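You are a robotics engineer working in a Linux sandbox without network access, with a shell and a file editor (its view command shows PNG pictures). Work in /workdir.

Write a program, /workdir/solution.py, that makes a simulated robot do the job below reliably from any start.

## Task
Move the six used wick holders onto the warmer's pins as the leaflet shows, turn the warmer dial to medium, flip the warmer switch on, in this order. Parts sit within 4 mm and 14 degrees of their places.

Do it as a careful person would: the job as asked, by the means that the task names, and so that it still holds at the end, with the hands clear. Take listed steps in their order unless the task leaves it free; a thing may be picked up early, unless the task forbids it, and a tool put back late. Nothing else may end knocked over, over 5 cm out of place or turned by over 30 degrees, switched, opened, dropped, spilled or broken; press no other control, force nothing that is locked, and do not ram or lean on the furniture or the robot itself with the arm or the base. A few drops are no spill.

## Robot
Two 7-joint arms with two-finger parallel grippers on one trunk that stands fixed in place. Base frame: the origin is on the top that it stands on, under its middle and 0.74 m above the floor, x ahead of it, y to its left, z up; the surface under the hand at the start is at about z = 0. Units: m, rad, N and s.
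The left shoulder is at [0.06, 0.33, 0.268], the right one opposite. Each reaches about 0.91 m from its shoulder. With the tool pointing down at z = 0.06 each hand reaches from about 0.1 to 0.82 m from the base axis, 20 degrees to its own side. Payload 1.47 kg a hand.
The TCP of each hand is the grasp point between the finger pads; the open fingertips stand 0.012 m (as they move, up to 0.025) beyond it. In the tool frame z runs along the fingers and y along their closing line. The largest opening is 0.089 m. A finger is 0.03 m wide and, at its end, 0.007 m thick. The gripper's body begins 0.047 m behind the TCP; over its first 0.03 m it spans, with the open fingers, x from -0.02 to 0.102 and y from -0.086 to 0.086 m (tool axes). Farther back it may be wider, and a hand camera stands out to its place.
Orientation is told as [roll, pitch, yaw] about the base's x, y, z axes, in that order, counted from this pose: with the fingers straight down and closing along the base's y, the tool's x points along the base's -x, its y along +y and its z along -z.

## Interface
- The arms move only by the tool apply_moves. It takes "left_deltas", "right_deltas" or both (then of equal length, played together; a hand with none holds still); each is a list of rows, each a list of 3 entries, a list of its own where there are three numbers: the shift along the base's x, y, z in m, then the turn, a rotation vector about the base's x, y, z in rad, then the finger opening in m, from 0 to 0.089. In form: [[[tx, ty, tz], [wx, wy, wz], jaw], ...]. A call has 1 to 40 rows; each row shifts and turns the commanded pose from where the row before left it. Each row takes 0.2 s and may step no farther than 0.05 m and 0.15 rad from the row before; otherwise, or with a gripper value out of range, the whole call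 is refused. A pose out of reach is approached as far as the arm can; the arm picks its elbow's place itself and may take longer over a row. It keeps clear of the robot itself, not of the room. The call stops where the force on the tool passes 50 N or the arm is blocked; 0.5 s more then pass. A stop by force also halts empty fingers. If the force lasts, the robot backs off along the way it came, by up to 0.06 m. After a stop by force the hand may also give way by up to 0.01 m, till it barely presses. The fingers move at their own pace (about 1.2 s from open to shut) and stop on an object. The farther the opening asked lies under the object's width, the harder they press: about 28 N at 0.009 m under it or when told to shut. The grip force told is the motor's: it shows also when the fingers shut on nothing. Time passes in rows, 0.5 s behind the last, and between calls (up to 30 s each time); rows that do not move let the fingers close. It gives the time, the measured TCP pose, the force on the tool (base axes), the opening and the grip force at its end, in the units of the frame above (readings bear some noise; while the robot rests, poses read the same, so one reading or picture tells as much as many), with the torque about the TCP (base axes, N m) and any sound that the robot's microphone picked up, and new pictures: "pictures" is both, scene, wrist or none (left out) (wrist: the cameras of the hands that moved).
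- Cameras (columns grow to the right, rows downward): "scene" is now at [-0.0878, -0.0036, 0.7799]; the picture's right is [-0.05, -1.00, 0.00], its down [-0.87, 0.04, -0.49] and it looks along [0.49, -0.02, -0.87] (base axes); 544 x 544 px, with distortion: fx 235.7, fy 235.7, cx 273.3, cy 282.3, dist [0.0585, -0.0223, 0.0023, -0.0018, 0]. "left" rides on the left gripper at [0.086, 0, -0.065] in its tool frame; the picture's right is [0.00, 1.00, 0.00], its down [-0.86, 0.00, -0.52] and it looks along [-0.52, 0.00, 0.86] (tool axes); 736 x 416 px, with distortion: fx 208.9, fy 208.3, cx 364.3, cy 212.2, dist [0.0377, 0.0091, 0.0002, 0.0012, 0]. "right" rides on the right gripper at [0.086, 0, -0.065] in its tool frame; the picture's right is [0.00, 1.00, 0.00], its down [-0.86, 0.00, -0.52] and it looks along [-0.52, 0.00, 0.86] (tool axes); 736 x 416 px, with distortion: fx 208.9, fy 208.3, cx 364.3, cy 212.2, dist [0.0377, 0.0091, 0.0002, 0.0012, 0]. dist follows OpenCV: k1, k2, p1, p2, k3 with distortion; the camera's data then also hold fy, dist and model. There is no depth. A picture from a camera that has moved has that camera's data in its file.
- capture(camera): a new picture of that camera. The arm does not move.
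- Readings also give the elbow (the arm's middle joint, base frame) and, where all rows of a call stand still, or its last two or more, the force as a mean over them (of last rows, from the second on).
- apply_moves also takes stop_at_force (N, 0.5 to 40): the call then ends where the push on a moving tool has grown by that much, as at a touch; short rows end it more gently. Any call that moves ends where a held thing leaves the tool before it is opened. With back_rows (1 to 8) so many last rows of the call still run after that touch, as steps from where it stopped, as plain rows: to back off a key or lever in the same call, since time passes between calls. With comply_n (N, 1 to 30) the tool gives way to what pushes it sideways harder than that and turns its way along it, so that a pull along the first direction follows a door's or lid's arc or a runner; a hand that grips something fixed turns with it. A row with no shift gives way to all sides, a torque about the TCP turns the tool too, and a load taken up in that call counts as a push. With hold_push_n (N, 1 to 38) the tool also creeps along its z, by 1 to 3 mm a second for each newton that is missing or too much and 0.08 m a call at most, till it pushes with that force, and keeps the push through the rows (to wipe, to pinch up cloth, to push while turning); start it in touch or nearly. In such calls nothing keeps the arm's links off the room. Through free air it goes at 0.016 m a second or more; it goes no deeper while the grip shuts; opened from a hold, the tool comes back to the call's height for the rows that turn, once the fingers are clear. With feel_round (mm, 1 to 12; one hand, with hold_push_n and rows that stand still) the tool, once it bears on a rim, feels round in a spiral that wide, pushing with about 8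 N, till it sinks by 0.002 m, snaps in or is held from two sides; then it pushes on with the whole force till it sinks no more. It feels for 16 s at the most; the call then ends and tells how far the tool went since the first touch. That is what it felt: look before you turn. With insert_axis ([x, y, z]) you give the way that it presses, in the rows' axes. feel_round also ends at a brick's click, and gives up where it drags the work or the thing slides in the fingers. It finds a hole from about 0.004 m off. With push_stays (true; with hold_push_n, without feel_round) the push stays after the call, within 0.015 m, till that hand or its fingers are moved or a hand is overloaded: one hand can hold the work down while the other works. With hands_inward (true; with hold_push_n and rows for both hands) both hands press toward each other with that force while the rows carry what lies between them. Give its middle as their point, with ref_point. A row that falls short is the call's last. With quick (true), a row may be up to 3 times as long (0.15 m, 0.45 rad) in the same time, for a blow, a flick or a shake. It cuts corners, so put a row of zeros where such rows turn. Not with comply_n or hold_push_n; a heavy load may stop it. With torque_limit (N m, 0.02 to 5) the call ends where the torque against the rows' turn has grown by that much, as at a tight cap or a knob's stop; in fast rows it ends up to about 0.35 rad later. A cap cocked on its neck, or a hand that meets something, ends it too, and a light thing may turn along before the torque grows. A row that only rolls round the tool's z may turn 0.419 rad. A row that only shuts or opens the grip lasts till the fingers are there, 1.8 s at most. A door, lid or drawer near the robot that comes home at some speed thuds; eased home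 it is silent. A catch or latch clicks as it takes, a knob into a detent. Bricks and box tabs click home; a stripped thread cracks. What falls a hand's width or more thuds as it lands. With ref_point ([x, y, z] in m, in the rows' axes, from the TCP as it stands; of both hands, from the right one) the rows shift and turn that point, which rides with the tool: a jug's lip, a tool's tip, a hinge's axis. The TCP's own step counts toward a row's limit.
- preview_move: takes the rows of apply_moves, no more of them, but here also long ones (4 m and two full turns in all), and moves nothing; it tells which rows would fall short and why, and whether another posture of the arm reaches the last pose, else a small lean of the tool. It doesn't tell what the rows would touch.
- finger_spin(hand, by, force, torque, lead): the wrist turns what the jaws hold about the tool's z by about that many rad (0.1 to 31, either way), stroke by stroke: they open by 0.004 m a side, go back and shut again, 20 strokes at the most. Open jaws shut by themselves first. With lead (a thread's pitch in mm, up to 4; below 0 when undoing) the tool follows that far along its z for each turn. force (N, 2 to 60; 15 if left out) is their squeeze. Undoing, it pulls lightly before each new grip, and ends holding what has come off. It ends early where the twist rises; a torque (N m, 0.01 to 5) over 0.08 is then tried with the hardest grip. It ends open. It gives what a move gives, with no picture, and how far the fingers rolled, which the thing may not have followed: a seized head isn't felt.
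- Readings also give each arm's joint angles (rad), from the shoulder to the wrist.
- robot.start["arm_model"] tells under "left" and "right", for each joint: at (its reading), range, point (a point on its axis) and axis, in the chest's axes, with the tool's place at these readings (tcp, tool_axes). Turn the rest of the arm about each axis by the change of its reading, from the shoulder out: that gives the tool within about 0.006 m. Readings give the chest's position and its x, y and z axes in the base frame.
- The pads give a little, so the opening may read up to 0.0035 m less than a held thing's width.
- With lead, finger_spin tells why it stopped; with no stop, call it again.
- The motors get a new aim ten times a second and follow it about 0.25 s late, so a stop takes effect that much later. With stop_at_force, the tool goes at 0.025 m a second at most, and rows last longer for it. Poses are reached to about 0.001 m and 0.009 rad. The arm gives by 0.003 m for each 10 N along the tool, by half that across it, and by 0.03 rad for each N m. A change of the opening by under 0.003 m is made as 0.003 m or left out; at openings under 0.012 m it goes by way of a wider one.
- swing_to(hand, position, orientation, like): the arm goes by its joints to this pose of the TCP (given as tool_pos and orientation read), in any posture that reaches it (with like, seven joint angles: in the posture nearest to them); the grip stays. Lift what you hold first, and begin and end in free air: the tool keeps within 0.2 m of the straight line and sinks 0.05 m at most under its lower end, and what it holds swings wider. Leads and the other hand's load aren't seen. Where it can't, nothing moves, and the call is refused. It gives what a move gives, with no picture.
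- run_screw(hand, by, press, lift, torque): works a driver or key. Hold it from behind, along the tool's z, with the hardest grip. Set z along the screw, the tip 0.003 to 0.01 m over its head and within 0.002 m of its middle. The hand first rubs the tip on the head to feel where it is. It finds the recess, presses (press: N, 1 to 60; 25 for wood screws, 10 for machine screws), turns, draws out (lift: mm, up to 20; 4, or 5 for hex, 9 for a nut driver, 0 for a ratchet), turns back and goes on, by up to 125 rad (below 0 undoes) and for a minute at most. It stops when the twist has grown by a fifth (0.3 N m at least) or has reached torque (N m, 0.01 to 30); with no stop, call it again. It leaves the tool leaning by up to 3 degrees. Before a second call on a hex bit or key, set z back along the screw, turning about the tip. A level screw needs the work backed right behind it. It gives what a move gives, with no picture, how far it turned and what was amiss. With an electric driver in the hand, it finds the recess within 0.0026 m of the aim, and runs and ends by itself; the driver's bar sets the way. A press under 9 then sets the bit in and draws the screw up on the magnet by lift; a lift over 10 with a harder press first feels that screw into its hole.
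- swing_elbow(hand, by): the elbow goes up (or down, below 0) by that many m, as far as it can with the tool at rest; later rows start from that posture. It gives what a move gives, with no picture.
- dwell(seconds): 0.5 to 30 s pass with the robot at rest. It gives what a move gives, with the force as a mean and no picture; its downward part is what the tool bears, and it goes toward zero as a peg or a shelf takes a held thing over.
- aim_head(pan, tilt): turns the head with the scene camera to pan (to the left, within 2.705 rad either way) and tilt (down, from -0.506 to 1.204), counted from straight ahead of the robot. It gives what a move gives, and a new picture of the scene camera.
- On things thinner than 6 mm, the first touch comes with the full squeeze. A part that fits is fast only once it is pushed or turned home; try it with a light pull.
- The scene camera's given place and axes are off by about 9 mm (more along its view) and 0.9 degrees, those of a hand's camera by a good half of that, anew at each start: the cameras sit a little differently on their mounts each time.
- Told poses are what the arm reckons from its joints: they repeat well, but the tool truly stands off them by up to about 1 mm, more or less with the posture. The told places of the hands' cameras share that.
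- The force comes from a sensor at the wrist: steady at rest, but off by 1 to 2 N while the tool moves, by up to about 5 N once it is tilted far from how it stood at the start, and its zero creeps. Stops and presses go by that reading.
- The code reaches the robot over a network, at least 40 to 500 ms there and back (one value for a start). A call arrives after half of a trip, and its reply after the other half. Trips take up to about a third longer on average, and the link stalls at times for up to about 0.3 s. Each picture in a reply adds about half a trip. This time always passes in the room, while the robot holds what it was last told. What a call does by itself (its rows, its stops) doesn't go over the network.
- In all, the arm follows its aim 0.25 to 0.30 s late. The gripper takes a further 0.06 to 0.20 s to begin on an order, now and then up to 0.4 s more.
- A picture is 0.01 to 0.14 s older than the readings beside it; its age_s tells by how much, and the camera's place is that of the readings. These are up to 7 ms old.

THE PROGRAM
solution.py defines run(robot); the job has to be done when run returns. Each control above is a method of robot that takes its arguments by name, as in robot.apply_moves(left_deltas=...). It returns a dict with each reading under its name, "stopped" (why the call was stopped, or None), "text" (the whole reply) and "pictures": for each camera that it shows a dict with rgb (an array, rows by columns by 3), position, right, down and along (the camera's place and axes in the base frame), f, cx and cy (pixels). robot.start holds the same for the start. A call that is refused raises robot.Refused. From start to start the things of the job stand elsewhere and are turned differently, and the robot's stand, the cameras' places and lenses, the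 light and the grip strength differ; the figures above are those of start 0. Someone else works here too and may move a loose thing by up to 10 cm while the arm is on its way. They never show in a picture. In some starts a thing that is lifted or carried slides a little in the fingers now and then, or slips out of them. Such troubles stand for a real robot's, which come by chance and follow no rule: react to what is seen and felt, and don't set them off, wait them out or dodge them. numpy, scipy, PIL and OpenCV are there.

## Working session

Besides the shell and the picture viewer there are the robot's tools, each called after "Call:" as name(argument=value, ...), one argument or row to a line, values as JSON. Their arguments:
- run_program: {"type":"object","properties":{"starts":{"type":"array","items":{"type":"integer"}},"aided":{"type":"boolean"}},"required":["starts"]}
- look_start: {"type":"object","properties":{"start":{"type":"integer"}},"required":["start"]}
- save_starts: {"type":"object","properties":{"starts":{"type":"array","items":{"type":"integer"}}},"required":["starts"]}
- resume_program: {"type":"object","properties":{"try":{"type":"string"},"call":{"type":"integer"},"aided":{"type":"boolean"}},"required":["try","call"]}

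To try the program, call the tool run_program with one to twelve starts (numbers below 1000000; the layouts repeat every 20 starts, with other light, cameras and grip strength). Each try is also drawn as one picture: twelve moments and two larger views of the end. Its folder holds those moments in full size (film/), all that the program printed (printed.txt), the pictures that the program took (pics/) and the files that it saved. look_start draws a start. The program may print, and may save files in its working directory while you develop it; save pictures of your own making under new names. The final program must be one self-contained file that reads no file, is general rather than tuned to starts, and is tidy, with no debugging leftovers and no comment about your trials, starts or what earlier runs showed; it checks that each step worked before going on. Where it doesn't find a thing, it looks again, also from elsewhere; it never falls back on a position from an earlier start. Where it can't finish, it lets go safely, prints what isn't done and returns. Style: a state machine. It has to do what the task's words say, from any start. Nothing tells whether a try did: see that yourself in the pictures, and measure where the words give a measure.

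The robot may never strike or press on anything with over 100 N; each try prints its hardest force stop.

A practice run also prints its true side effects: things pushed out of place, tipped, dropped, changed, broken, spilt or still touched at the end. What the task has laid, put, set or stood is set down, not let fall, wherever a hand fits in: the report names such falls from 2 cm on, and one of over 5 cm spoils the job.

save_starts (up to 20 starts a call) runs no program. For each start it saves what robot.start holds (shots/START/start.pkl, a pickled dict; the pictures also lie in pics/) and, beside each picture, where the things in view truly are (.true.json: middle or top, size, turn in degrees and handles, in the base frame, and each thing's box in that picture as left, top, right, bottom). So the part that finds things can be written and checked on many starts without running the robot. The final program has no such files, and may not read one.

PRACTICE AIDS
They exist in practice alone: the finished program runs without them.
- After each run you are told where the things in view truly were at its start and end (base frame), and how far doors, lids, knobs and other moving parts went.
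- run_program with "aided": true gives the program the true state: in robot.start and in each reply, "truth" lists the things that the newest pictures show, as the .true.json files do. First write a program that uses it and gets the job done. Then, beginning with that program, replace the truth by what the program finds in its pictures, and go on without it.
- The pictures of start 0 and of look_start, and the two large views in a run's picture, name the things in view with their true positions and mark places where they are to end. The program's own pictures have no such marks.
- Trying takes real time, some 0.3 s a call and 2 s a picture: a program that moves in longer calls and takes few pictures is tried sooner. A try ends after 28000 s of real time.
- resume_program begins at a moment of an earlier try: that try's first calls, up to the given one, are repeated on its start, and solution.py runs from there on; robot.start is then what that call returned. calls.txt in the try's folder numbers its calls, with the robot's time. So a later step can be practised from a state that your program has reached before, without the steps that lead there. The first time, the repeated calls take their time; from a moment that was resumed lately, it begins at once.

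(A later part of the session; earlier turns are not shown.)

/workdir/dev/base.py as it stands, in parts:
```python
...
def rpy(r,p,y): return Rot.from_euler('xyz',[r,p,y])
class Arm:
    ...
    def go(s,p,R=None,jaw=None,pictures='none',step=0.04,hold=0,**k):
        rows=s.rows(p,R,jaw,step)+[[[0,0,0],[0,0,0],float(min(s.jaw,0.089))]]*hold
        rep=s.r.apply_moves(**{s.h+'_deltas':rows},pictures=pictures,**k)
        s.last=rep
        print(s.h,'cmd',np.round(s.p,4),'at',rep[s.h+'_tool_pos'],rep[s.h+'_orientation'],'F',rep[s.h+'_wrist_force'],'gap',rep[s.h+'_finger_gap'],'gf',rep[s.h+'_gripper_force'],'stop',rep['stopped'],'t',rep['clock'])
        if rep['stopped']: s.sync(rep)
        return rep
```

View /workdir/pics/a.png

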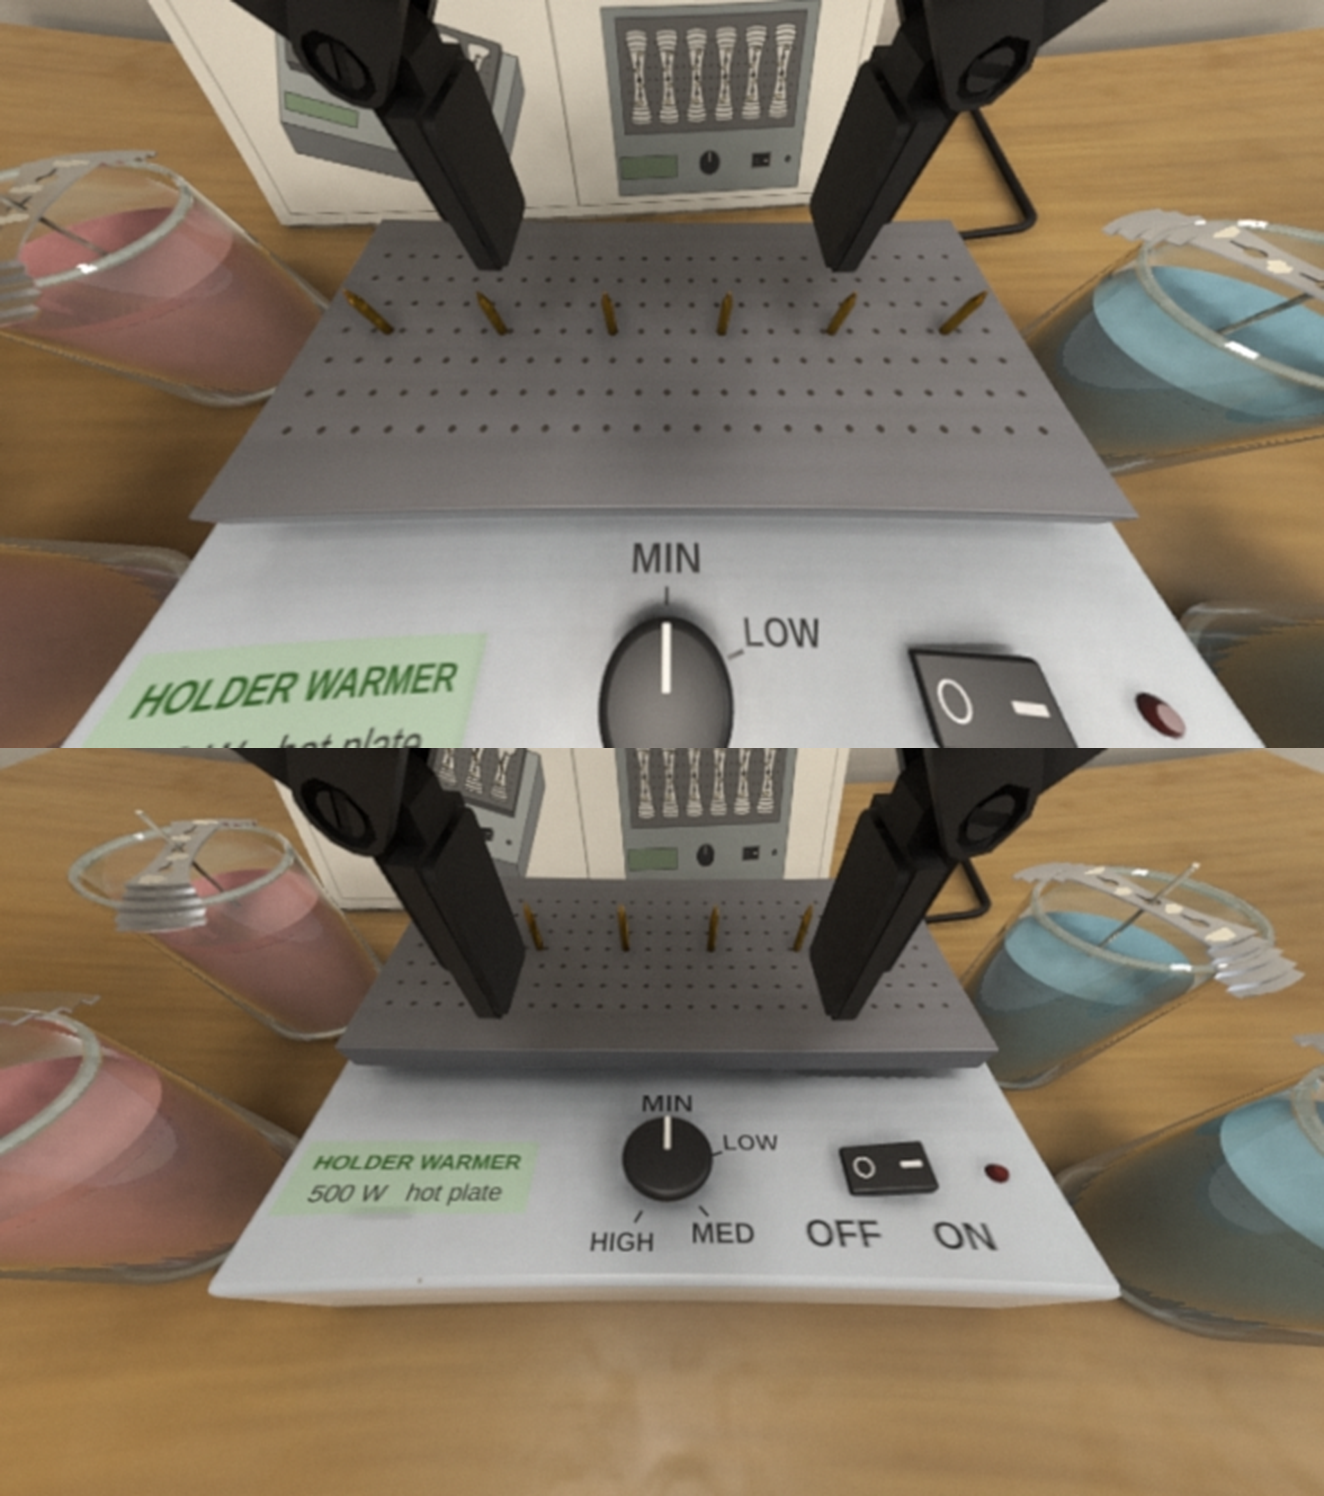

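View /workdir/pics/b.png

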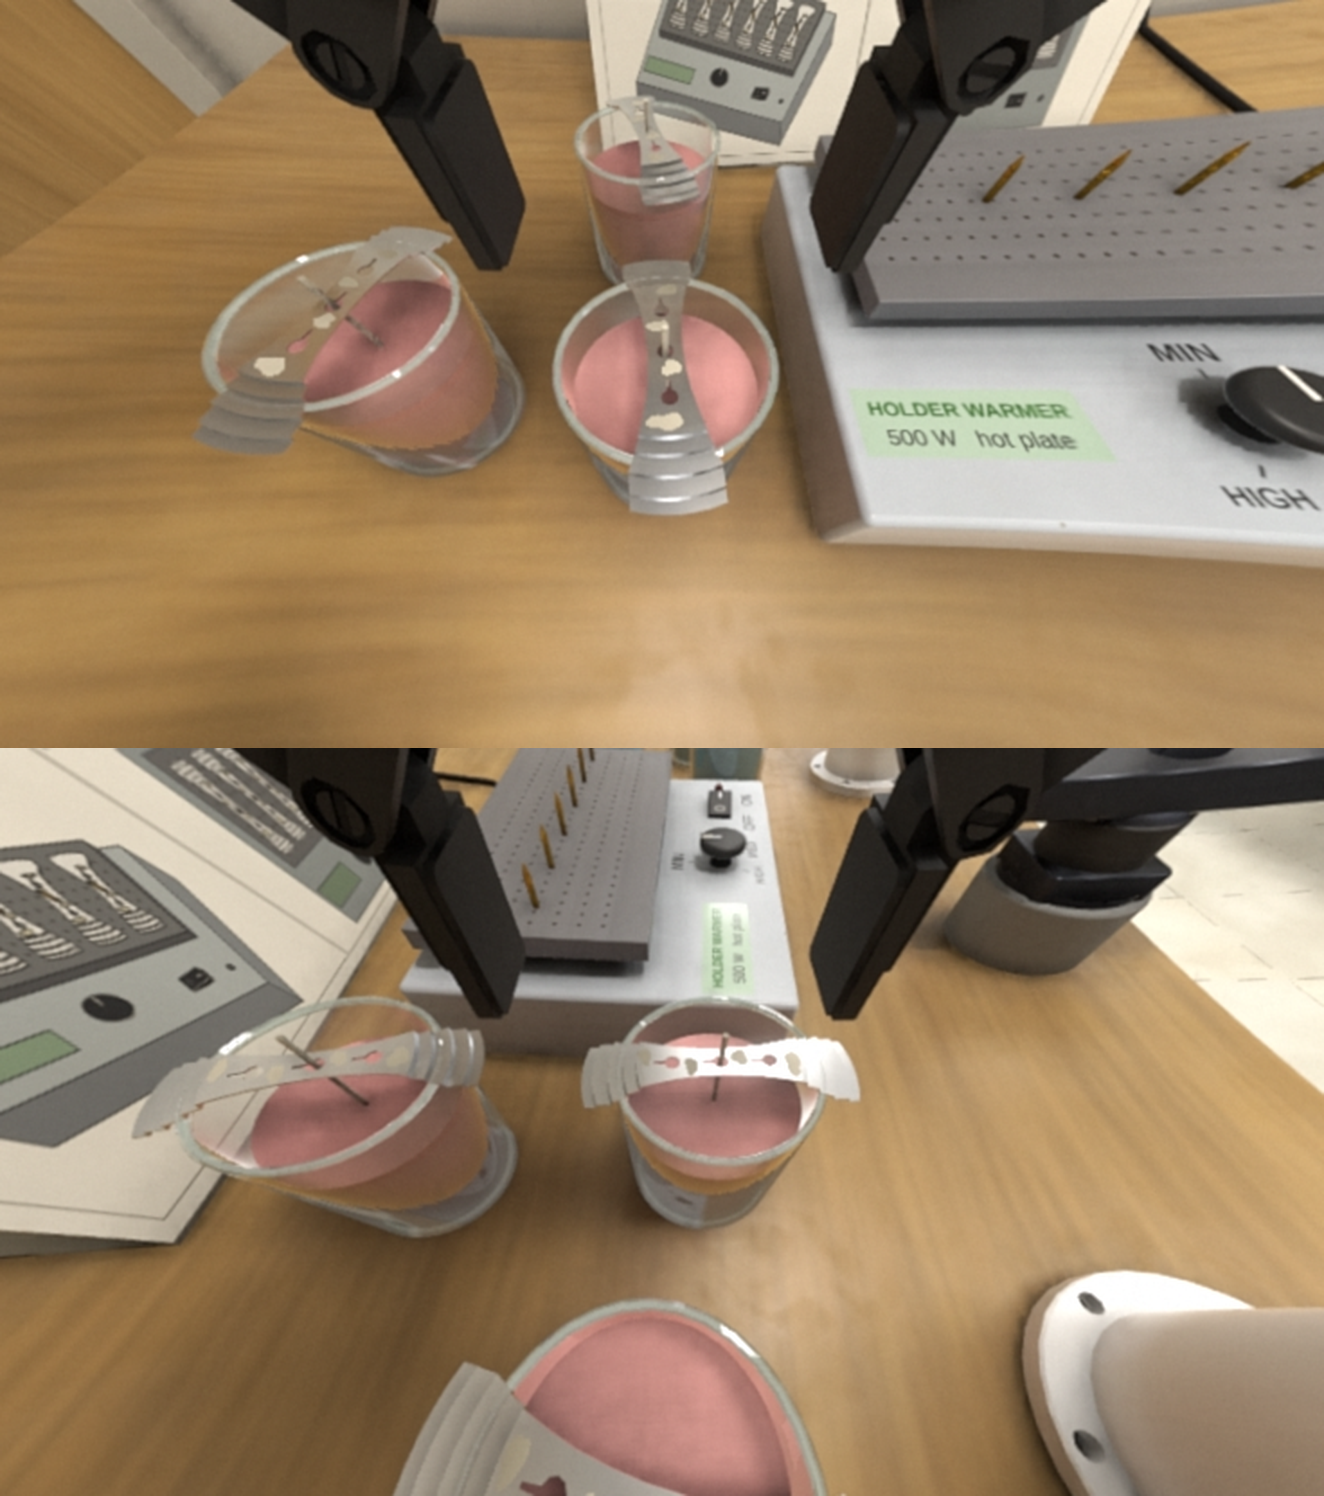

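```bash
cd /workdir; cat >> dev/base.py <<'EOF'
LOG=[]
def snap(arm,rep,tag):
    p=rep['pictures'][arm.h]
    LOG.append(dict(tag=tag,hand=arm.h,pic=p,pos=rep[arm.h+'_tool_pos'],ori=rep[arm.h+'_orientation'],gap=rep[arm.h+'_finger_gap'],truth=rep.get('truth')))
def dump(name='log.pkl'):
    pickle.dump(LOG,open(name,'wb'))
EOF
cat > dev/e2.py <<'EOF'
def run(robot):
    L=Arm(robot,'left'); Rr=Arm(robot,'right')
    Rr.go([0.33,-0.36,0.33])
    def v(p,r,tag,jaw=None):
        rep=L.go(p,rpy(*r),jaw=jaw,pictures='wrist',hold=4); snap(L,rep,tag)
    v([0.38,0.0,0.2],(0,0,0),'w')
    v([0.36,0.0,0.14],(0,0,0),'w')
    v([0.40,0.05,0.13],(0,0,0),'w')
    v([0.40,-0.05,0.13],(0,0,0),'w')
    v([0.30,0.0,0.13],(0,0,0),'w')
    v([0.36,0.0,0.15],(0,0.5,0),'w')
    v([0.30,0.0,0.15],(0,0.5,0),'w')
    v([0.36,0.0,0.15],(0.4,0,0),'w')
    v([0.36,0.0,0.15],(-0.4,0,0),'w')
    v([0.36,0.0,0.14],(0,0,0.8),'w')
    v([0.36,0.0,0.14],(0,0,-0.8),'w')
    v([0.33,0.0,0.14],(0,0,-1.57),'w')
    v([0.25,-0.05,0.12],(0,0,-1.57),'w')
    v([0.33,0.0,0.15],(0,0,-0.8),'w')
    v([0.33,0.0,0.16],(0,0,0),'w')
    v([0.30,0.222,0.18],(0,0,0),'h')
    v([0.34,0.229,0.135],(0,0,0.087),'h')
    v([0.315,0.229,0.125],(0,0,0.087),'h')
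    v([0.27,0.223,0.125],(0,0,0.087),'h')
    v([0.255,0.222,0.10],(0,0,0.087),'h',jaw=0.04)
    v([0.255,0.222,0.135],(0,0,0.087),'h',jaw=0.089)
    v([0.255,0.222,0.135],(0,0,-0.7),'h')
    v([0.255,0.19,0.125],(0,0,-1.48),'h')
    v([0.255,0.15,0.125],(0,0,-1.48),'h')
    v([0.255,0.222,0.125],(0,0,-1.48),'h')
    v([0.255,0.29,0.125],(0,0,-1.48),'h')
    dump()
EOF
cat dev/base.py dev/e2.py > solution.py
```

```text
(no output)
```

Call:
run_program(
  starts=[0],
  aided=true,
)

```text
start 0: the program ran to its end; ended at 68 s after 27 calls; force stops 0; side effects: none; picture: runs/004_start0/film.png
truly, at the start (base frame, m): used wick holder middle [0.255, 0.222, 0.088], turned 5.0 degrees; used wick holder middle [0.398, 0.233, 0.088], turned 16.0 degrees; used wick holder middle [0.274, 0.342, 0.088], turned -11.0 degrees; used wick holder middle [0.237, -0.226, 0.088], turned -6.0 degrees; used wick holder middle [0.36, -0.211, 0.088], turned 22.0 degrees; used wick holder middle [0.266, -0.387, 0.088], turned -6.0 degrees; warmer dial middle [0.247, 0.0, 0.066], turned to 0.0 degrees (shut 0.0, open 210.0); warmer switch middle [0.247, -0.085, 0.058], turned to -0.0 degrees (shut 0.0, open 24.0); cured candle middle [0.255, 0.222, 0.053], turned -73.0 degrees; cured candle middle [0.398, 0.233, 0.053], turned -81.0 degrees; cured candle middle [0.274, 0.342, 0.053], turned -77.0 degrees; cured candle middle [0.36, -0.211, 0.053], turned -63.0 degrees; leaflet middle [0.617, 0.076, 0.133], turned -85.0 degrees; cured candle middle [0.237, -0.226, 0.053], turned -110.0 degrees
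truly, at the end (base frame, m): used wick holder middle [0.255, 0.225, 0.088], turned 6.0 degrees; used wick holder middle [0.398, 0.233, 0.088], turned 16.0 degrees; used wick holder middle [0.274, 0.342, 0.088], turned -11.0 degrees; used wick holder middle [0.237, -0.226, 0.088], turned -6.0 degrees; used wick holder middle [0.36, -0.211, 0.088], turned 22.0 degrees; used wick holder middle [0.266, -0.387, 0.088], turned -6.0 degrees; warmer dial middle [0.247, 0.0, 0.066], turned to 0.0 degrees (shut 0.0, open 210.0); warmer switch middle [0.247, -0.085, 0.058], turned to -0.0 degrees (shut 0.0, open 24.0); cured candle middle [0.255, 0.226, 0.053], turned -72.0 degrees; cured candle middle [0.274, 0.342, 0.053], turned -77.0 degrees; cured candle middle [0.398, 0.233, 0.053], turned -81.0 degrees; cured candle middle [0.266, -0.387, 0.053], turned -118.0 degrees; cured candle middle [0.36, -0.211, 0.053], turned -63.0 degrees; cured candle middle [0.237, -0.226, 0.053], turned -110.0 degrees; leaflet middle [0.617, 0.076, 0.133], turned -85.0 degrees
truly, parts that move: warmer dial turns from 0 (shut) to 210 (open) degrees: 0 at the start, 0 to 0 on the way, 0 at the end; warmer switch turns from 0 (shut) to 24 (open) degrees: -0 at the start, -0 to -0 on the way, -0 at the end
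02, 0.0] F [0.2, 0.4, -0.1] gap 0.089 gf 0.2 stop None t 21.1
left cmd [0.36 0.   0.15] at [0.36, -0.0003, 0.1506] [-0.4, 0.0, -0.002] F [0.2, -0.1, 0.1] gap 0.089 gf 0.0 stop None t 23.9
left cmd [0.36 0.   0.14] at [0.3597, 0.0001, 0.1404] [0.0, -0.003, 0.801] F [-0.1, 0.2, 0.1] gap 0.089 gf 0.0 stop None t 26.9
left cmd [0.36 0.   0.14] at [0.3596, -0.0, 0.1407] [0.0, -0.001, -0.799] F [0.0, -0.2, 0.3] gap 0.089 gf 0.0 stop None t 32.8
left cmd [0.33 0.   0.14] at [0.3301, -0.0, 0.1405] [0.0, 0.002, -1.569] F [0.0, 0.2, -0.1] gap 0.089 gf 0.1 stop None t 35.6
left cmd [ 0.25 -0.05  0.12] at [0.2502, -0.0499, 0.1203] [0.0, 0.002, -1.569] F [0.0, 0.2, 0.2] gap 0.089 gf 0.1 stop None t 37.9
left cmd [0.33 0.   0.15] at [0.3296, -0.0002, 0.1504] [0.0, -0.001, -0.796] F [0.0, 0.1, 0.1] gap 0.089 gf 0.2 stop None t 40.8
left cmd [0.33 0.   0.16] at [0.3295, -0.0002, 0.1602] [0.002, -0.002, -0.002] F [-0.1, 0.0, 0.1] gap 0.089 gf 0.0 stop None t 43.6
left cmd [0.3   0.222 0.18 ] at [0.2993, 0.221, 0.1801] [0.003, -0.004, -0.002] F [0.2, 0.2, 0.1] gap 0.089 gf 0.1 stop None t 46.5
left cmd [0.34  0.229 0.135] at [0.3396, 0.2283, 0.1351] [0.005, 0.0, 0.084] F [0.1, 0.0, 0.0] gap 0.089 gf 0.0 stop None t 48.5
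left cmd [0.315 0.229 0.125] at [0.3144, 0.2285, 0.1256] [0.005, 0.0, 0.084] F [0.2, 0.0, 0.0] gap 0.089 gf 0.1 stop None t 50.4
left cmd [0.27  0.223 0.125] at [0.2699, 0.2225, 0.1246] [0.005, 0.0, 0.084] F [0.0, 0.1, -0.1] gap 0.089 gf 0.0 stop None t 52.5
left cmd [0.255 0.222 0.1  ] at [0.2584, 0.2168, 0.1113] [-0.042, -0.011, 0.085] F [-0.5, -0.6, 2.5] gap 0.04 gf 0.4 stop stopped in row 5 (left hand): the held thing left the tool; the commanded pose is now the measured one t 54.8
left cmd [0.255 0.222 0.135] at [0.2549, 0.222, 0.1346] [0.014, 0.004, 0.087] F [0.0, 0.1, 0.1] gap 0.089 gf 0.0 stop None t 56.7
left cmd [0.255 0.222 0.135] at [0.255, 0.2225, 0.1342] [0.009, 0.002, -0.702] F [0.1, 0.1, -0.1] gap 0.089 gf 0.0 stop None t 59.5
left cmd [0.255 0.19  0.125] at [0.2555, 0.1905, 0.1238] [0.01, 0.004, -1.478] F [0.0, 0.0, 0.1] gap 0.089 gf 0.1 stop None t 62.4
left cmd [0.255 0.15  0.125] at [0.2544, 0.1503, 0.1238] [0.01, 0.004, -1.478] F [0.0, 0.1, 0.0] gap 0.089 gf 0.1 stop None t 64.5
left cmd [0.255 0.222 0.125] at [0.2551, 0.2223, 0.124] [0.01, 0.004, -1.478] F [0.1, -0.1, 0.1] gap 0.089 gf 0.1 stop None t 66.6
left cmd [0.255 0.29  0.125] at [0.2546, 0.2381, 0.1246] [0.01, 0.002, -1.478] F [0.3, -0.1, 0.1] gap 0.089 gf 0.0 stop None t 67.6
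```

```bash
cd /workdir; ls runs/004_start0; cat > dev/geo.py <<'EOF'
import numpy as np, cv2, pickle
from scipy.spatial.transform import Rotation as Rot
np.set_printoptions(precision=4,suppress=True,linewidth=200)
R0=np.diag([-1.,1.,-1.])
def camR(p): return np.array([p['right'],p['down'],p['along']]).T
def project(p,X,R=None,t=None):
    R=camR(p) if R is None else R; t=np.array(p['position']) if t is None else t
    c=(np.asarray(X,float)-t)@R
    x=c[...,0]/c[...,2]; y=c[...,1]/c[...,2]
    k1,k2,p1,p2,k3=p['dist']; r2=x*x+y*y; g=1+r2*(k1+r2*(k2+r2*k3))
    xd=x*g+2*p1*x*y+p2*(r2+2*x*x); yd=y*g+p1*(r2+2*y*y)+2*p2*x*y
    return np.stack([p['f']*xd+p['cx'],p['fy']*yd+p['cy']],-1)
def ortho(p,c,yaw,z,hx,hy,res,R=None,t=None,interp=cv2.INTER_CUBIC):
    # rows: +x up ; cols: +y left
    a=np.arange(hx,-hx-1e-9,-res); b=np.arange(hy,-hy-1e-9,-res)
    A,B=np.meshgrid(a,b,indexing='ij'); cs,sn=np.cos(yaw),np.sin(yaw)
    X=np.stack([c[0]+cs*A-sn*B,c[1]+sn*A+cs*B,np.full_like(A,z)],-1)
    uv=project(p,X,R,t).astype(np.float32)
    return cv2.remap(p['rgb'],uv[...,0],uv[...,1],interp)
EOF
python3 -c "
import sys; sys.path.insert(0,'dev')
from geo import *
L=pickle.load(open('runs/004_start0/log.pkl','rb'))
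for i,l in enumerate(L):
    p=l['pic']; Rt=Rot.from_euler('xyz',l['ori']).as_matrix()@R0
    print(i,l['tag'],l['pos'],l['ori'],Rt.T@(p['position']-np.array(l['pos'])),Rt.T@p['along'],Rt.T@p['right'],p['age_s'])
print(L[3]['truth'])
ims=[ortho(L[i]['pic'],(0.255,0.222),0.087,0.0915,0.06,0.025,0.00015) for i in (15,16,17,18,20)]
cv2.imwrite('pics/a.png',np.hstack(ims)[...,::-1])
ims=[cv2.resize(np.rot90(L[i]['pic']['rgb'],2)[:,168:568],None,fx=2,fy=2,interpolation=cv2.INTER_CUBIC) for i in (19,22)]
cv2.imwrite('pics/b.png',np.hstack(ims)[...,::-1])
"
```

```text
calls.txt
film
film.png
log.pkl
pics
printed.txt
solution.py
0 w [0.3799, 0.0002, 0.1997] [0.0, 0.0, 0.0] [ 0.0861  0.0009 -0.0645] [-0.5164  0.0014  0.8564] [ 0.0001  1.     -0.0015] 0.041
1 w [0.3595, -0.0004, 0.1402] [0.0, 0.0, 0.0] [ 0.0862  0.0008 -0.0643] [-0.5168  0.0009  0.8561] [ 0.0001  1.     -0.0011] 0.022
2 w [0.3995, 0.0496, 0.1301] [0.0, 0.0, 0.0] [ 0.0864  0.0011 -0.0644] [-0.5168  0.0012  0.8561] [ 0.0005  1.     -0.0011] 0.048
3 w [0.3994, -0.0504, 0.1298] [0.0, 0.0, 0.0] [ 0.0861  0.0008 -0.0643] [-0.5166  0.0013  0.8562] [ 0.0004  1.     -0.0013] 0.04
4 w [0.3, 0.0001, 0.1297] [0.0, 0.0, 0.0] [ 0.0863  0.0011 -0.0642] [-0.5166  0.0014  0.8562] [ 0.0002  1.     -0.0015] 0.034
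5 w [0.3596, 0.0001, 0.1506] [-0.002, 0.498, -0.002] [ 0.0859  0.0007 -0.0645] [-0.5164  0.0021  0.8564] [ 0.0019  1.     -0.0013] 0.04
6 w [0.2998, -0.0002, 0.15] [-0.002, 0.498, 0.0] [ 0.0861  0.001  -0.0646] [-0.5166  0.0019  0.8563] [-0.0001  1.     -0.0023] 0.03
7 w [0.3602, -0.0007, 0.1502] [0.401, -0.002, 0.0] [ 0.0861  0.0006 -0.0638] [-0.5161  0.0009  0.8564] [-0.0005  1.0001 -0.0013] 0.043
8 w [0.36, -0.0003, 0.1506] [-0.4, 0.0, -0.002] [ 0.0861  0.0004 -0.0648] [-0.5164  0.0024  0.8564] [ 0.0012  1.     -0.0022] 0.041
9 w [0.3597, 0.0001, 0.1404] [0.0, -0.003, 0.801] [ 0.0857  0.0004 -0.0642] [-0.5181  0.0012  0.8555] [ 0.0006  1.0001 -0.001 ] 0.039
10 w [0.3596, -0.0, 0.1407] [0.0, -0.001, -0.799] [ 0.087   0.0007 -0.0642] [-0.5164 -0.0002  0.8564] [-0.0003  1.     -0.0001] 0.034
11 w [0.3301, -0.0, 0.1405] [0.0, 0.002, -1.569] [ 0.0872  0.0002 -0.0642] [-0.516  -0.0003  0.8566] [-0.0001  1.      0.0004] 0.029
12 w [0.2502, -0.0499, 0.1203] [0.0, 0.002, -1.569] [ 0.0872 -0.     -0.0644] [-0.5159 -0.0009  0.8567] [-0.0005  1.      0.0008] 0.043
13 w [0.3296, -0.0002, 0.1504] [0.0, -0.001, -0.796] [ 0.087   0.001  -0.0642] [-0.5173 -0.0005  0.8558] [-0.0001  1.      0.0004] 0.05
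14 w [0.3295, -0.0002, 0.1602] [0.002, -0.002, -0.002] [ 0.0864  0.0008 -0.0645] [-0.5168  0.0015  0.8561] [ 0.0002  1.     -0.0017] 0.025
15 h [0.2993, 0.221, 0.1801] [0.003, -0.004, -0.002] [ 0.086   0.0009 -0.0645] [-0.5157  0.0008  0.8568] [-0.0002  1.     -0.0011] 0.032
16 h [0.3396, 0.2283, 0.1351] [0.005, 0.0, 0.084] [ 0.0859  0.0011 -0.0649] [-0.5162  0.0007  0.8564] [ 0.0003  1.0001 -0.0006] 0.036
17 h [0.3144, 0.2285, 0.1256] [0.005, 0.0, 0.084] [ 0.0863  0.001  -0.0644] [-0.5159  0.001   0.8567] [ 0.0004  1.     -0.0009] 0.028
18 h [0.2699, 0.2225, 0.1246] [0.005, 0.0, 0.084] [ 0.0862  0.0009 -0.0646] [-0.5158  0.001   0.8568] [ 0.0004  1.     -0.0009] 0.042
19 h [0.2584, 0.2168, 0.1113] [-0.042, -0.011, 0.085] [ 0.086   0.001  -0.0641] [-0.5168  0.0022  0.8561] [ 0.0004  1.0001 -0.0024] 0.037
20 h [0.2549, 0.222, 0.1346] [0.014, 0.004, 0.087] [ 0.0862  0.0008 -0.0645] [-0.5173  0.0006  0.8559] [-0.0006  1.     -0.001 ] 0.039
21 h [0.255, 0.2225, 0.1342] [0.009, 0.002, -0.702] [ 0.0869  0.0005 -0.0643] [-0.5166  0.0009  0.8563] [ 0.0009  1.     -0.0004] 0.023
22 h [0.2555, 0.1905, 0.1238] [0.01, 0.004, -1.478] [ 0.0871 -0.     -0.0644] [-0.5165  0.      0.8563] [-0.0001  1.     -0.0002] 0.041
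23 h [0.2544, 0.1503, 0.1238] [0.01, 0.004, -1.478] [ 0.0873  0.0004 -0.0646] [-0.5165 -0.0005  0.8563] [-0.0005  1.      0.0002] 0.031
24 h [0.2551, 0.2223, 0.124] [0.01, 0.004, -1.478] [ 0.0872 -0.     -0.0644] [-0.5161 -0.      0.8566] [-0.0001  1.     -0.    ] 0.021
25 h [0.2546, 0.2381, 0.1246] [0.01, 0.002, -1.478] [ 0.0872  0.0003 -0.0644] [-0.5166 -0.0002  0.8561] [-0.      0.9999  0.0003] 0.03
[{'name': 'used wick holder', 'centre': [0.255, 0.222, 0.088], 'size': [0.105, 0.029, 0.008], 'yaw': 5.0, 'tilt': 0, 'foot_top_z': [0.084, 0.092]}, {'name': 'used wick holder', 'centre': [0.398, 0.233, 0.088], 'size': [0.105, 0.029, 0.008], 'yaw': 16.0, 'tilt': 0, 'foot_top_z': [0.084, 0.092]}, {'name': 'used wick holder', 'centre': [0.274, 0.342, 0.088], 'size': [0.105, 0.029, 0.008], 'yaw': -11.0, 'tilt': 0, 'foot_top_z': [0.084, 0.092]}, {'name': 'used wick holder', 'centre': [0.237, -0.226, 0.088], 'size': [0.105, 0.029, 0.008], 'yaw': -6.0, 'tilt': 0, 'foot_top_z': [0.084, 0.092]}, {'name': 'used wick holder', 'centre': [0.36, -0.211, 0.088], 'size': [0.105, 0.029, 0.008], 'yaw': 22.0, 'tilt': 0, 'foot_top_z': [0.084, 0.092]}, {'name': 'used wick holder', 'centre': [0.266, -0.387, 0.088], 'size': [0.105, 0.029, 0.008], 'yaw': -6.0, 'tilt': 0, 'foot_top_z': [0.084, 0.092]}, {'name': 'warmer dial', 'centre': [0.247, 0.0, 0.066], 'handles': [[0.247, 0.0, 0.068]], 'moves': 'turns', 'axis': [0.0, 0.0, -1.0], 'pivot': [0.247, 0.0, 0.056], 'now': 0.0, 'shut_open': [0.0, 210.0]}, {'name': 'warmer switch', 'centre': [0.247, -0.085, 0.058], 'moves': 'turns', 'axis': [1.0, 0.0, 0.0], 'pivot': [0.247, -0.085, 0.057], 'now': -0.0, 'shut_open': [0.0, 24.0]}, {'name': 'cured candle', 'centre': [0.36, -0.211, 0.053], 'size': [0.08, 0.078, 0.106], 'yaw': -63.0, 'tilt': 0, 'foot_top_z':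 [0.0, 0.106]}, {'name': 'leaflet', 'centre': [0.617, 0.076, 0.133], 'size': [0.42, 0.193, 0.265], 'yaw': -85.0, 'tilt': 0, 'foot_top_z': [0.0, 0.265]}, {'name': 'cured candle', 'centre': [0.237, -0.226, 0.053], 'size': [0.08, 0.078, 0.106], 'yaw': -110.0, 'tilt': 0, 'foot_top_z': [0.0, 0.106]}, {'name': 'cured candle', 'centre': [0.398, 0.233, 0.053], 'size': [0.08, 0.078, 0.106], 'yaw': -81.0, 'tilt': 0, 'foot_top_z': [0.0, 0.106]}, {'name': 'cured candle', 'centre': [0.266, -0.387, 0.053], 'size': [0.08, 0.078, 0.106], 'yaw': -118.0, 'tilt': 0, 'foot_top_z': [0.0, 0.106]}, {'name': 'cured candle', 'centre': [0.255, 0.222, 0.053], 'size': [0.08, 0.078, 0.106], 'yaw': -73.0, 'tilt': 0, 'foot_top_z': [0.0, 0.106]}, {'name': 'cured candle', 'centre': [0.274, 0.342, 0.053], 'size': [0.08, 0.078, 0.106], 'yaw': -77.0, 'tilt': 0, 'foot_top_z': [0.0, 0.106]}]
```

View /workdir/pics/a.png

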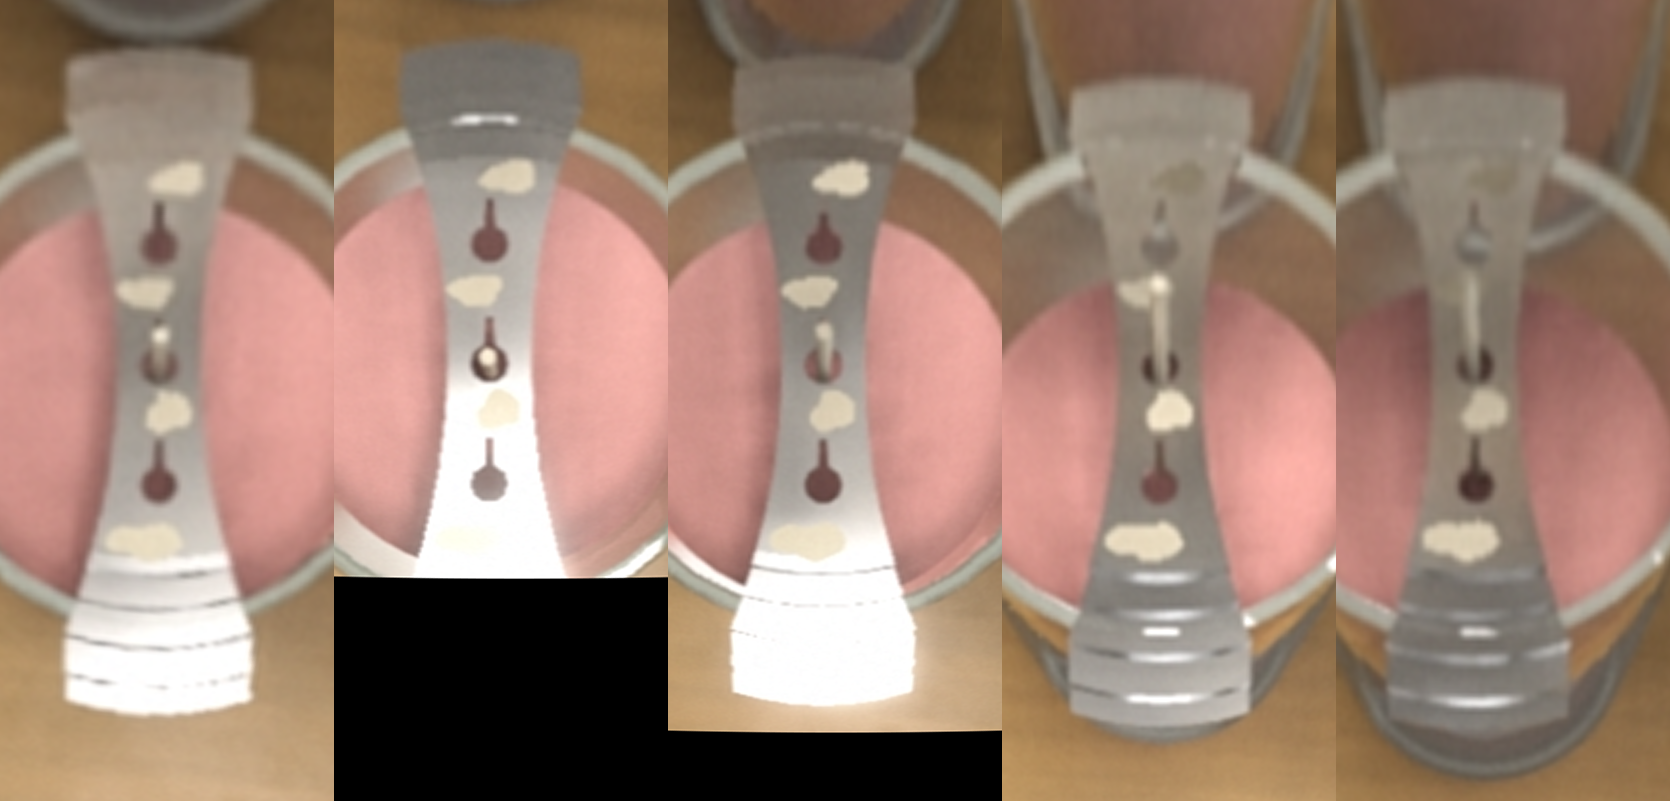

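View /workdir/pics/b.png

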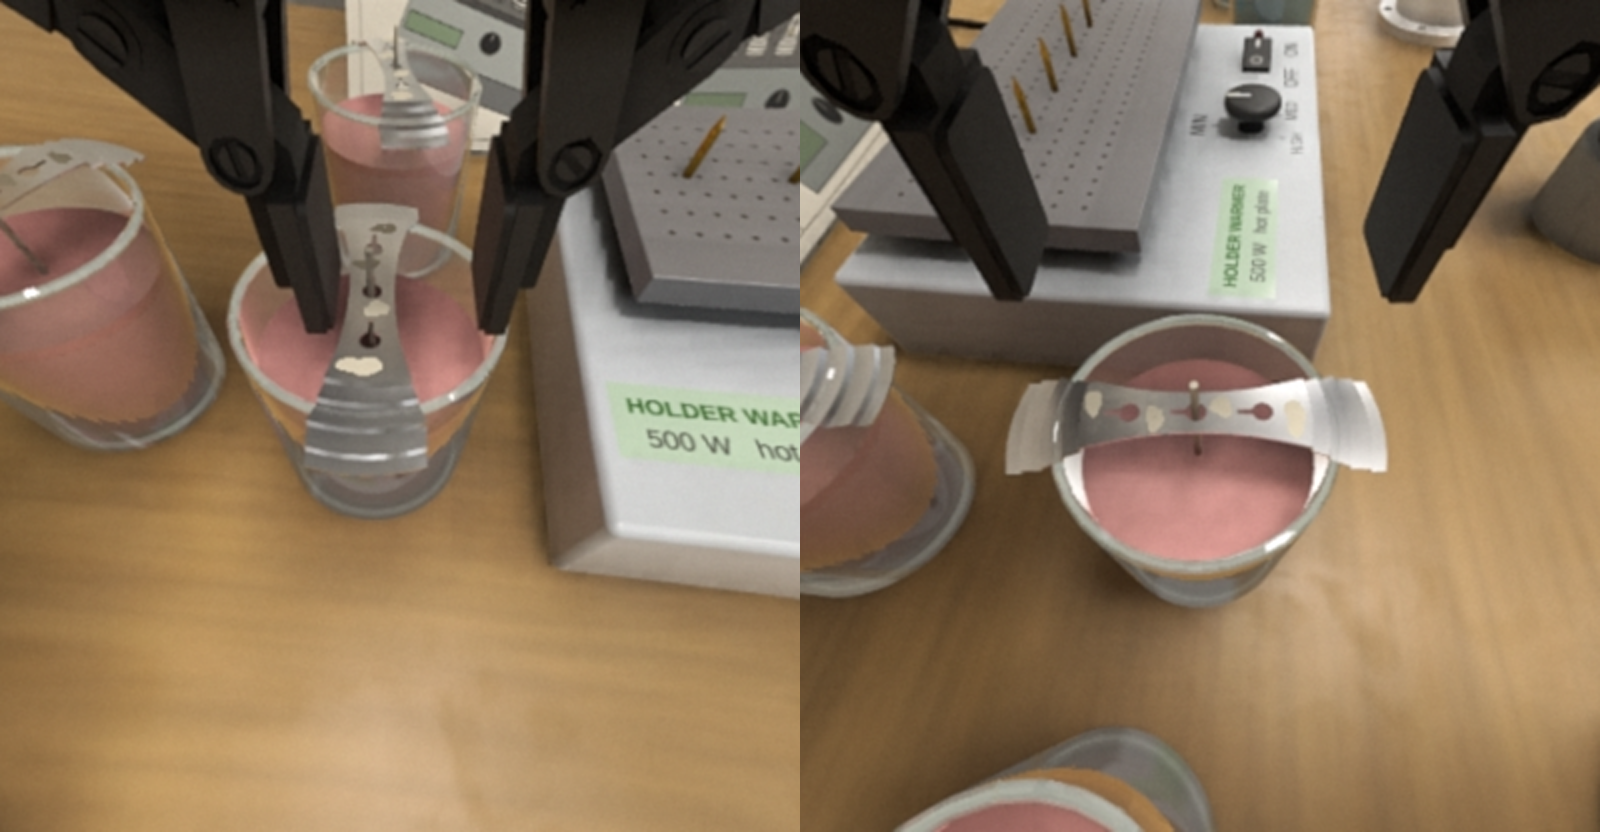

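```bash
cd /workdir; python3 -c "
import sys; sys.path.insert(0,'dev')
from geo import *
L=pickle.load(open('runs/004_start0/log.pkl','rb'))
for z in np.arange(0.060,0.082,0.002):
    ims=[ortho(L[i]['pic'],(0.335,0.0),0,z,0.03,0.06,0.0004).astype(np.float32).mean(2) for i in (1,5,6)]
    ims=[m-cv2.GaussianBlur(m,(0,0),4) for m in ims]
    print(z,[np.corrcoef(ims[0].ravel(),m.ravel())[0,1] for m in ims[1:]])
ims=[ortho(L[i]['pic'],(0.32,0.0),0,0.07,0.125,0.16,0.0004) for i in (0,5)]
cv2.imwrite('pics/a.png',np.hstack(ims)[...,::-1])
"
```

```text
0.06 [np.float64(0.024488353633452274), np.float64(-0.14934338856355897)]
0.062 [np.float64(0.009592314979789638), np.float64(-0.14737008684452202)]
0.064 [np.float64(0.0010601315243914497), np.float64(-0.14187193310748786)]
0.066 [np.float64(0.0032043772553652164), np.float64(-0.1433885803793871)]
0.068 [np.float64(-0.002879525349772864), np.float64(-0.1476021261151546)]
0.07 [np.float64(-0.03757564075256224), np.float64(-0.14175785796239954)]
0.07200000000000001 [np.float64(-0.10735263100161521), np.float64(-0.12829050893931263)]
0.07400000000000001 [np.float64(-0.13800978906086522), np.float64(-0.1257691087179037)]
0.07600000000000001 [np.float64(0.0359010028259245), np.float64(-0.11162250955892827)]
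0.07800000000000001 [np.float64(0.4573507085381439), np.float64(-0.09037947251697394)]
0.08000000000000002 [np.float64(0.8612327212740835), np.float64(-0.08084107063095579)]
0.08200000000000002 [np.float64(0.8725372551676975), np.float64(-0.0644793589059859)]
```

View /workdir/pics/a.png

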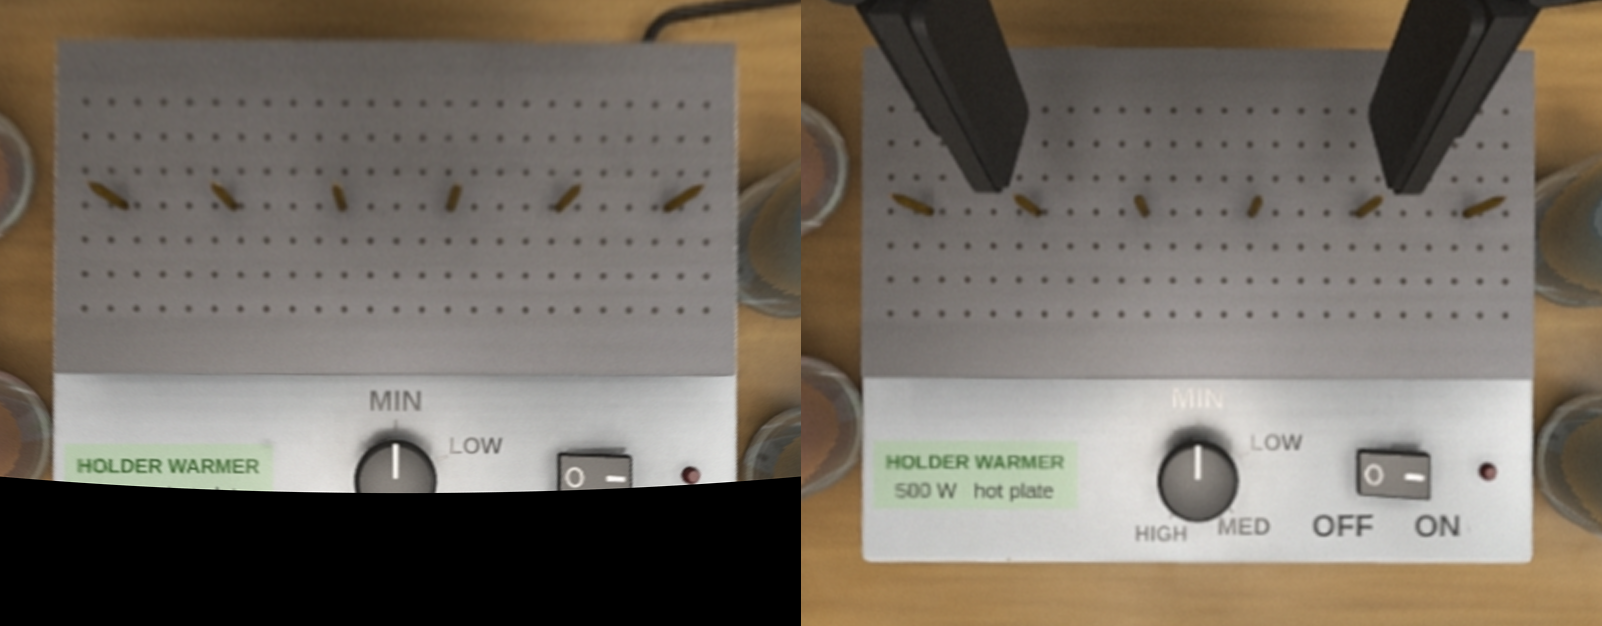

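```bash
cd /workdir; cat > dev/ba1.py <<'EOF'
import sys; sys.path.insert(0,'dev')
from geo import *
from scipy.optimize import least_squares
from scipy.spatial import cKDTree
L=pickle.load(open('runs/004_start0/log.pkl','rb'))[:15]
def dots(p):
    g=np.log(p['rgb'].astype(np.float32).mean(2)+8)
    d=cv2.GaussianBlur(g,(0,0),2.6)-cv2.GaussianBlur(g,(0,0),1.0)
    m=(d==cv2.dilate(d,np.ones((5,5))))&(d>0.03); m[:2]=m[-2:]=0; m[:,:2]=m[:,-2:]=0
    v,u=np.nonzero(m)
    dxx=d[v,u+1]+d[v,u-1]-2*d[v,u]; dyy=d[v+1,u]+d[v-1,u]-2*d[v,u]; dxy=(d[v+1,u+1]+d[v-1,u-1]-d[v+1,u-1]-d[v-1,u+1])/4
    det=dxx*dyy-dxy**2; ok=det>0.14*(dxx+dyy)**2
    gx=(d[v,u+1]-d[v,u-1])/2; gy=(d[v+1,u]-d[v-1,u])/2
    det=np.where(ok,det,1)
    return np.stack([u-(dyy*gx-dxy*gy)/det,v-(dxx*gy-dxy*gx)/det],1)[ok]
D=[dots(l['pic']) for l in L]; T=[cKDTree(d) for d in D]
I,J=np.meshgrid(np.arange(-3,4),np.arange(-12,13),indexing='ij'); I=I.ravel();J=J.ravel()
def grid(q):
    x,y,z,yaw,px,py=q[:6]; c,s=np.cos(yaw),np.sin(yaw)
    return np.stack([x+c*I*px-s*J*py,y+s*I*px+c*J*py,0*I+z],1)
def cam(l,q,mode):
    p=l['pic']
    if mode==0: R=camR(p); t=p['position']
    else:
        Rt=Rot.from_euler('xyz',l['ori']).as_matrix()@R0
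        R=Rt@np.array([[0,1,0],[-.8562,0,-.5166],[-.5166,0,.8562]]).T; t=np.array(l['pos'])+Rt@[0.086,0,-0.065]
    return R@Rot.from_rotvec(q[6:9]).as_matrix(), t+R@q[9:12]
for mode in (0,1):
  q=np.array([0.358,0.0,0.081,0,0.013,0.0098,0,0,0,0,0,0.])
  use=[0,1,5]
  for it,th in enumerate([5,4,4,4,3,2,1.5,1,1]):
    if it>=2: use=[0,1,2,3,4,5,14]
    if it>=3: use=range(15)
    M=[]
    for i in use:
        uv=project(L[i]['pic'],grid(q),*cam(L[i],q,mode)); d,k=T[i].query(uv); M.append((i,d<th,D[i][k]))
    def res(q): return np.concatenate([(project(L[i]['pic'],grid(q)[ok],*cam(L[i],q,mode))-d[ok]).ravel() for i,ok,d in M]+[q[6:9]/0.01*0.1,q[9:12]/0.005*0.1])
    r=least_squares(res,q,loss='soft_l1',f_scale=0.3,x_scale=0.001); q=r.x
  print(mode,np.round(q,5).tolist(),np.std(r.fun),[ok.sum() for _,ok,_ in M])
  for i,ok,d in M:
    e=project(L[i]['pic'],grid(q)[ok],*cam(L[i],q,mode))-d[ok]; print('  ',i,ok.sum(),e.mean(0),e.std(0))
  if mode==0: np.save('dev/q0.npy',q)
EOF
python3 dev/ba1.py
```

```text
0 [0.35538, 0.05596, 0.07781, 0.00174, 0.0133, 0.01001, -0.0034, 9e-05, -0.00569, 0.05454, -0.00423, -0.00358] 0.19870841576154957 [np.int64(169), np.int64(165), np.int64(160), np.int64(157), np.int64(122), np.int64(148), np.int64(111), np.int64(1), np.int64(5), np.int64(1), np.int64(1), np.int64(1), np.int64(1), np.int64(2), np.int64(160)]
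   0 169 [ 0.0767 -0.03  ] [0.094  0.0809]
   1 165 [ 0.2624 -0.0265] [0.11   0.0879]
   2 160 [-0.0703  0.0259] [0.1241 0.1181]
   3 157 [-0.1256 -0.0954] [0.1556 0.1252]
   4 122 [-0.2471  0.1672] [0.1756 0.1116]
   5 148 [0.0219 0.0875] [0.1549 0.0986]
   6 111 [-0.1579 -0.1222] [0.1428 0.1182]
   7 1 [ 0.1665 -0.479 ] [0. 0.]
   8 5 [-0.0192  0.3339] [0.3449 0.6232]
   9 1 [-0.5903 -0.4427] [0. 0.]
   10 1 [0.8309 0.1389] [0. 0.]
   11 1 [0.0628 1.3216] [0. 0.]
   12 1 [-0.6543 -0.0818] [0. 0.]
   13 2 [ 0.589  -0.1115] [0.0451 0.1845]
   14 160 [0.2784 0.0369] [0.2124 0.1211]
1 [0.35228, 0.07332, 0.0767, 0.0009, 0.01328, 0.00999, -0.00314, 0.00045, -0.00475, 0.07297, -0.00796, -0.00358] 0.2525638804122609 [np.int64(169), np.int64(165), np.int64(159), np.int64(158), np.int64(122), np.int64(119), np.int64(93), np.int64(4), np.int64(6), np.int64(0), np.int64(62), np.int64(0), np.int64(0), np.int64(71), np.int64(161)]
   0 169 [0.0953 0.0945] [0.1114 0.0826]
   1 165 [0.0194 0.0723] [0.1004 0.0882]
   2 159 [-0.0806 -0.1699] [0.1732 0.1399]
   3 158 [-0.2455 -0.0391] [0.1505 0.1407]
   4 122 [0.0341 0.145 ] [0.1572 0.0866]
   5 119 [0.0011 0.1381] [0.5042 0.2733]
   6 93 [ 0.0087 -0.3822] [0.3711 0.3123]
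   7 4 [0.0767 0.434 ] [0.5333 0.1062]
   8 6 [-0.1539  0.2358] [0.4643 0.5437]
   9 0 [nan nan] [nan nan]
   10 62 [ 0.0374 -0.382 ] [0.0969 0.088 ]
   11 0 [nan nan] [nan nan]
   12 0 [nan nan] [nan nan]
   13 71 [0.2388 0.1874] [0.1992 0.1025]
   14 161 [0.1905 0.077 ] [0.1506 0.1351]/workdir/dev/ba1.py:41: RuntimeWarning: Mean of empty slice.
  e=project(L[i]['pic'],grid(q)[ok],*cam(L[i],q,mode))-d[ok]; print('  ',i,ok.sum(),e.mean(0),e.std(0))
numpy/_core/_methods.py:136: RuntimeWarning: invalid value encountered in divide
  ret = um.true_divide(
numpy/_core/_methods.py:222: RuntimeWarning: Degrees of freedom <= 0 for slice
  ret = _var(a, axis=axis, dtype=dtype, out=out, ddof=ddof,
numpy/_core/_methods.py:180: RuntimeWarning: invalid value encountered in divide
  arrmean = um.true_divide(arrmean, div, out=arrmean,
numpy/_core/_methods.py:211: RuntimeWarning: invalid value encountered in divide
  ret = um.true_divide(
```

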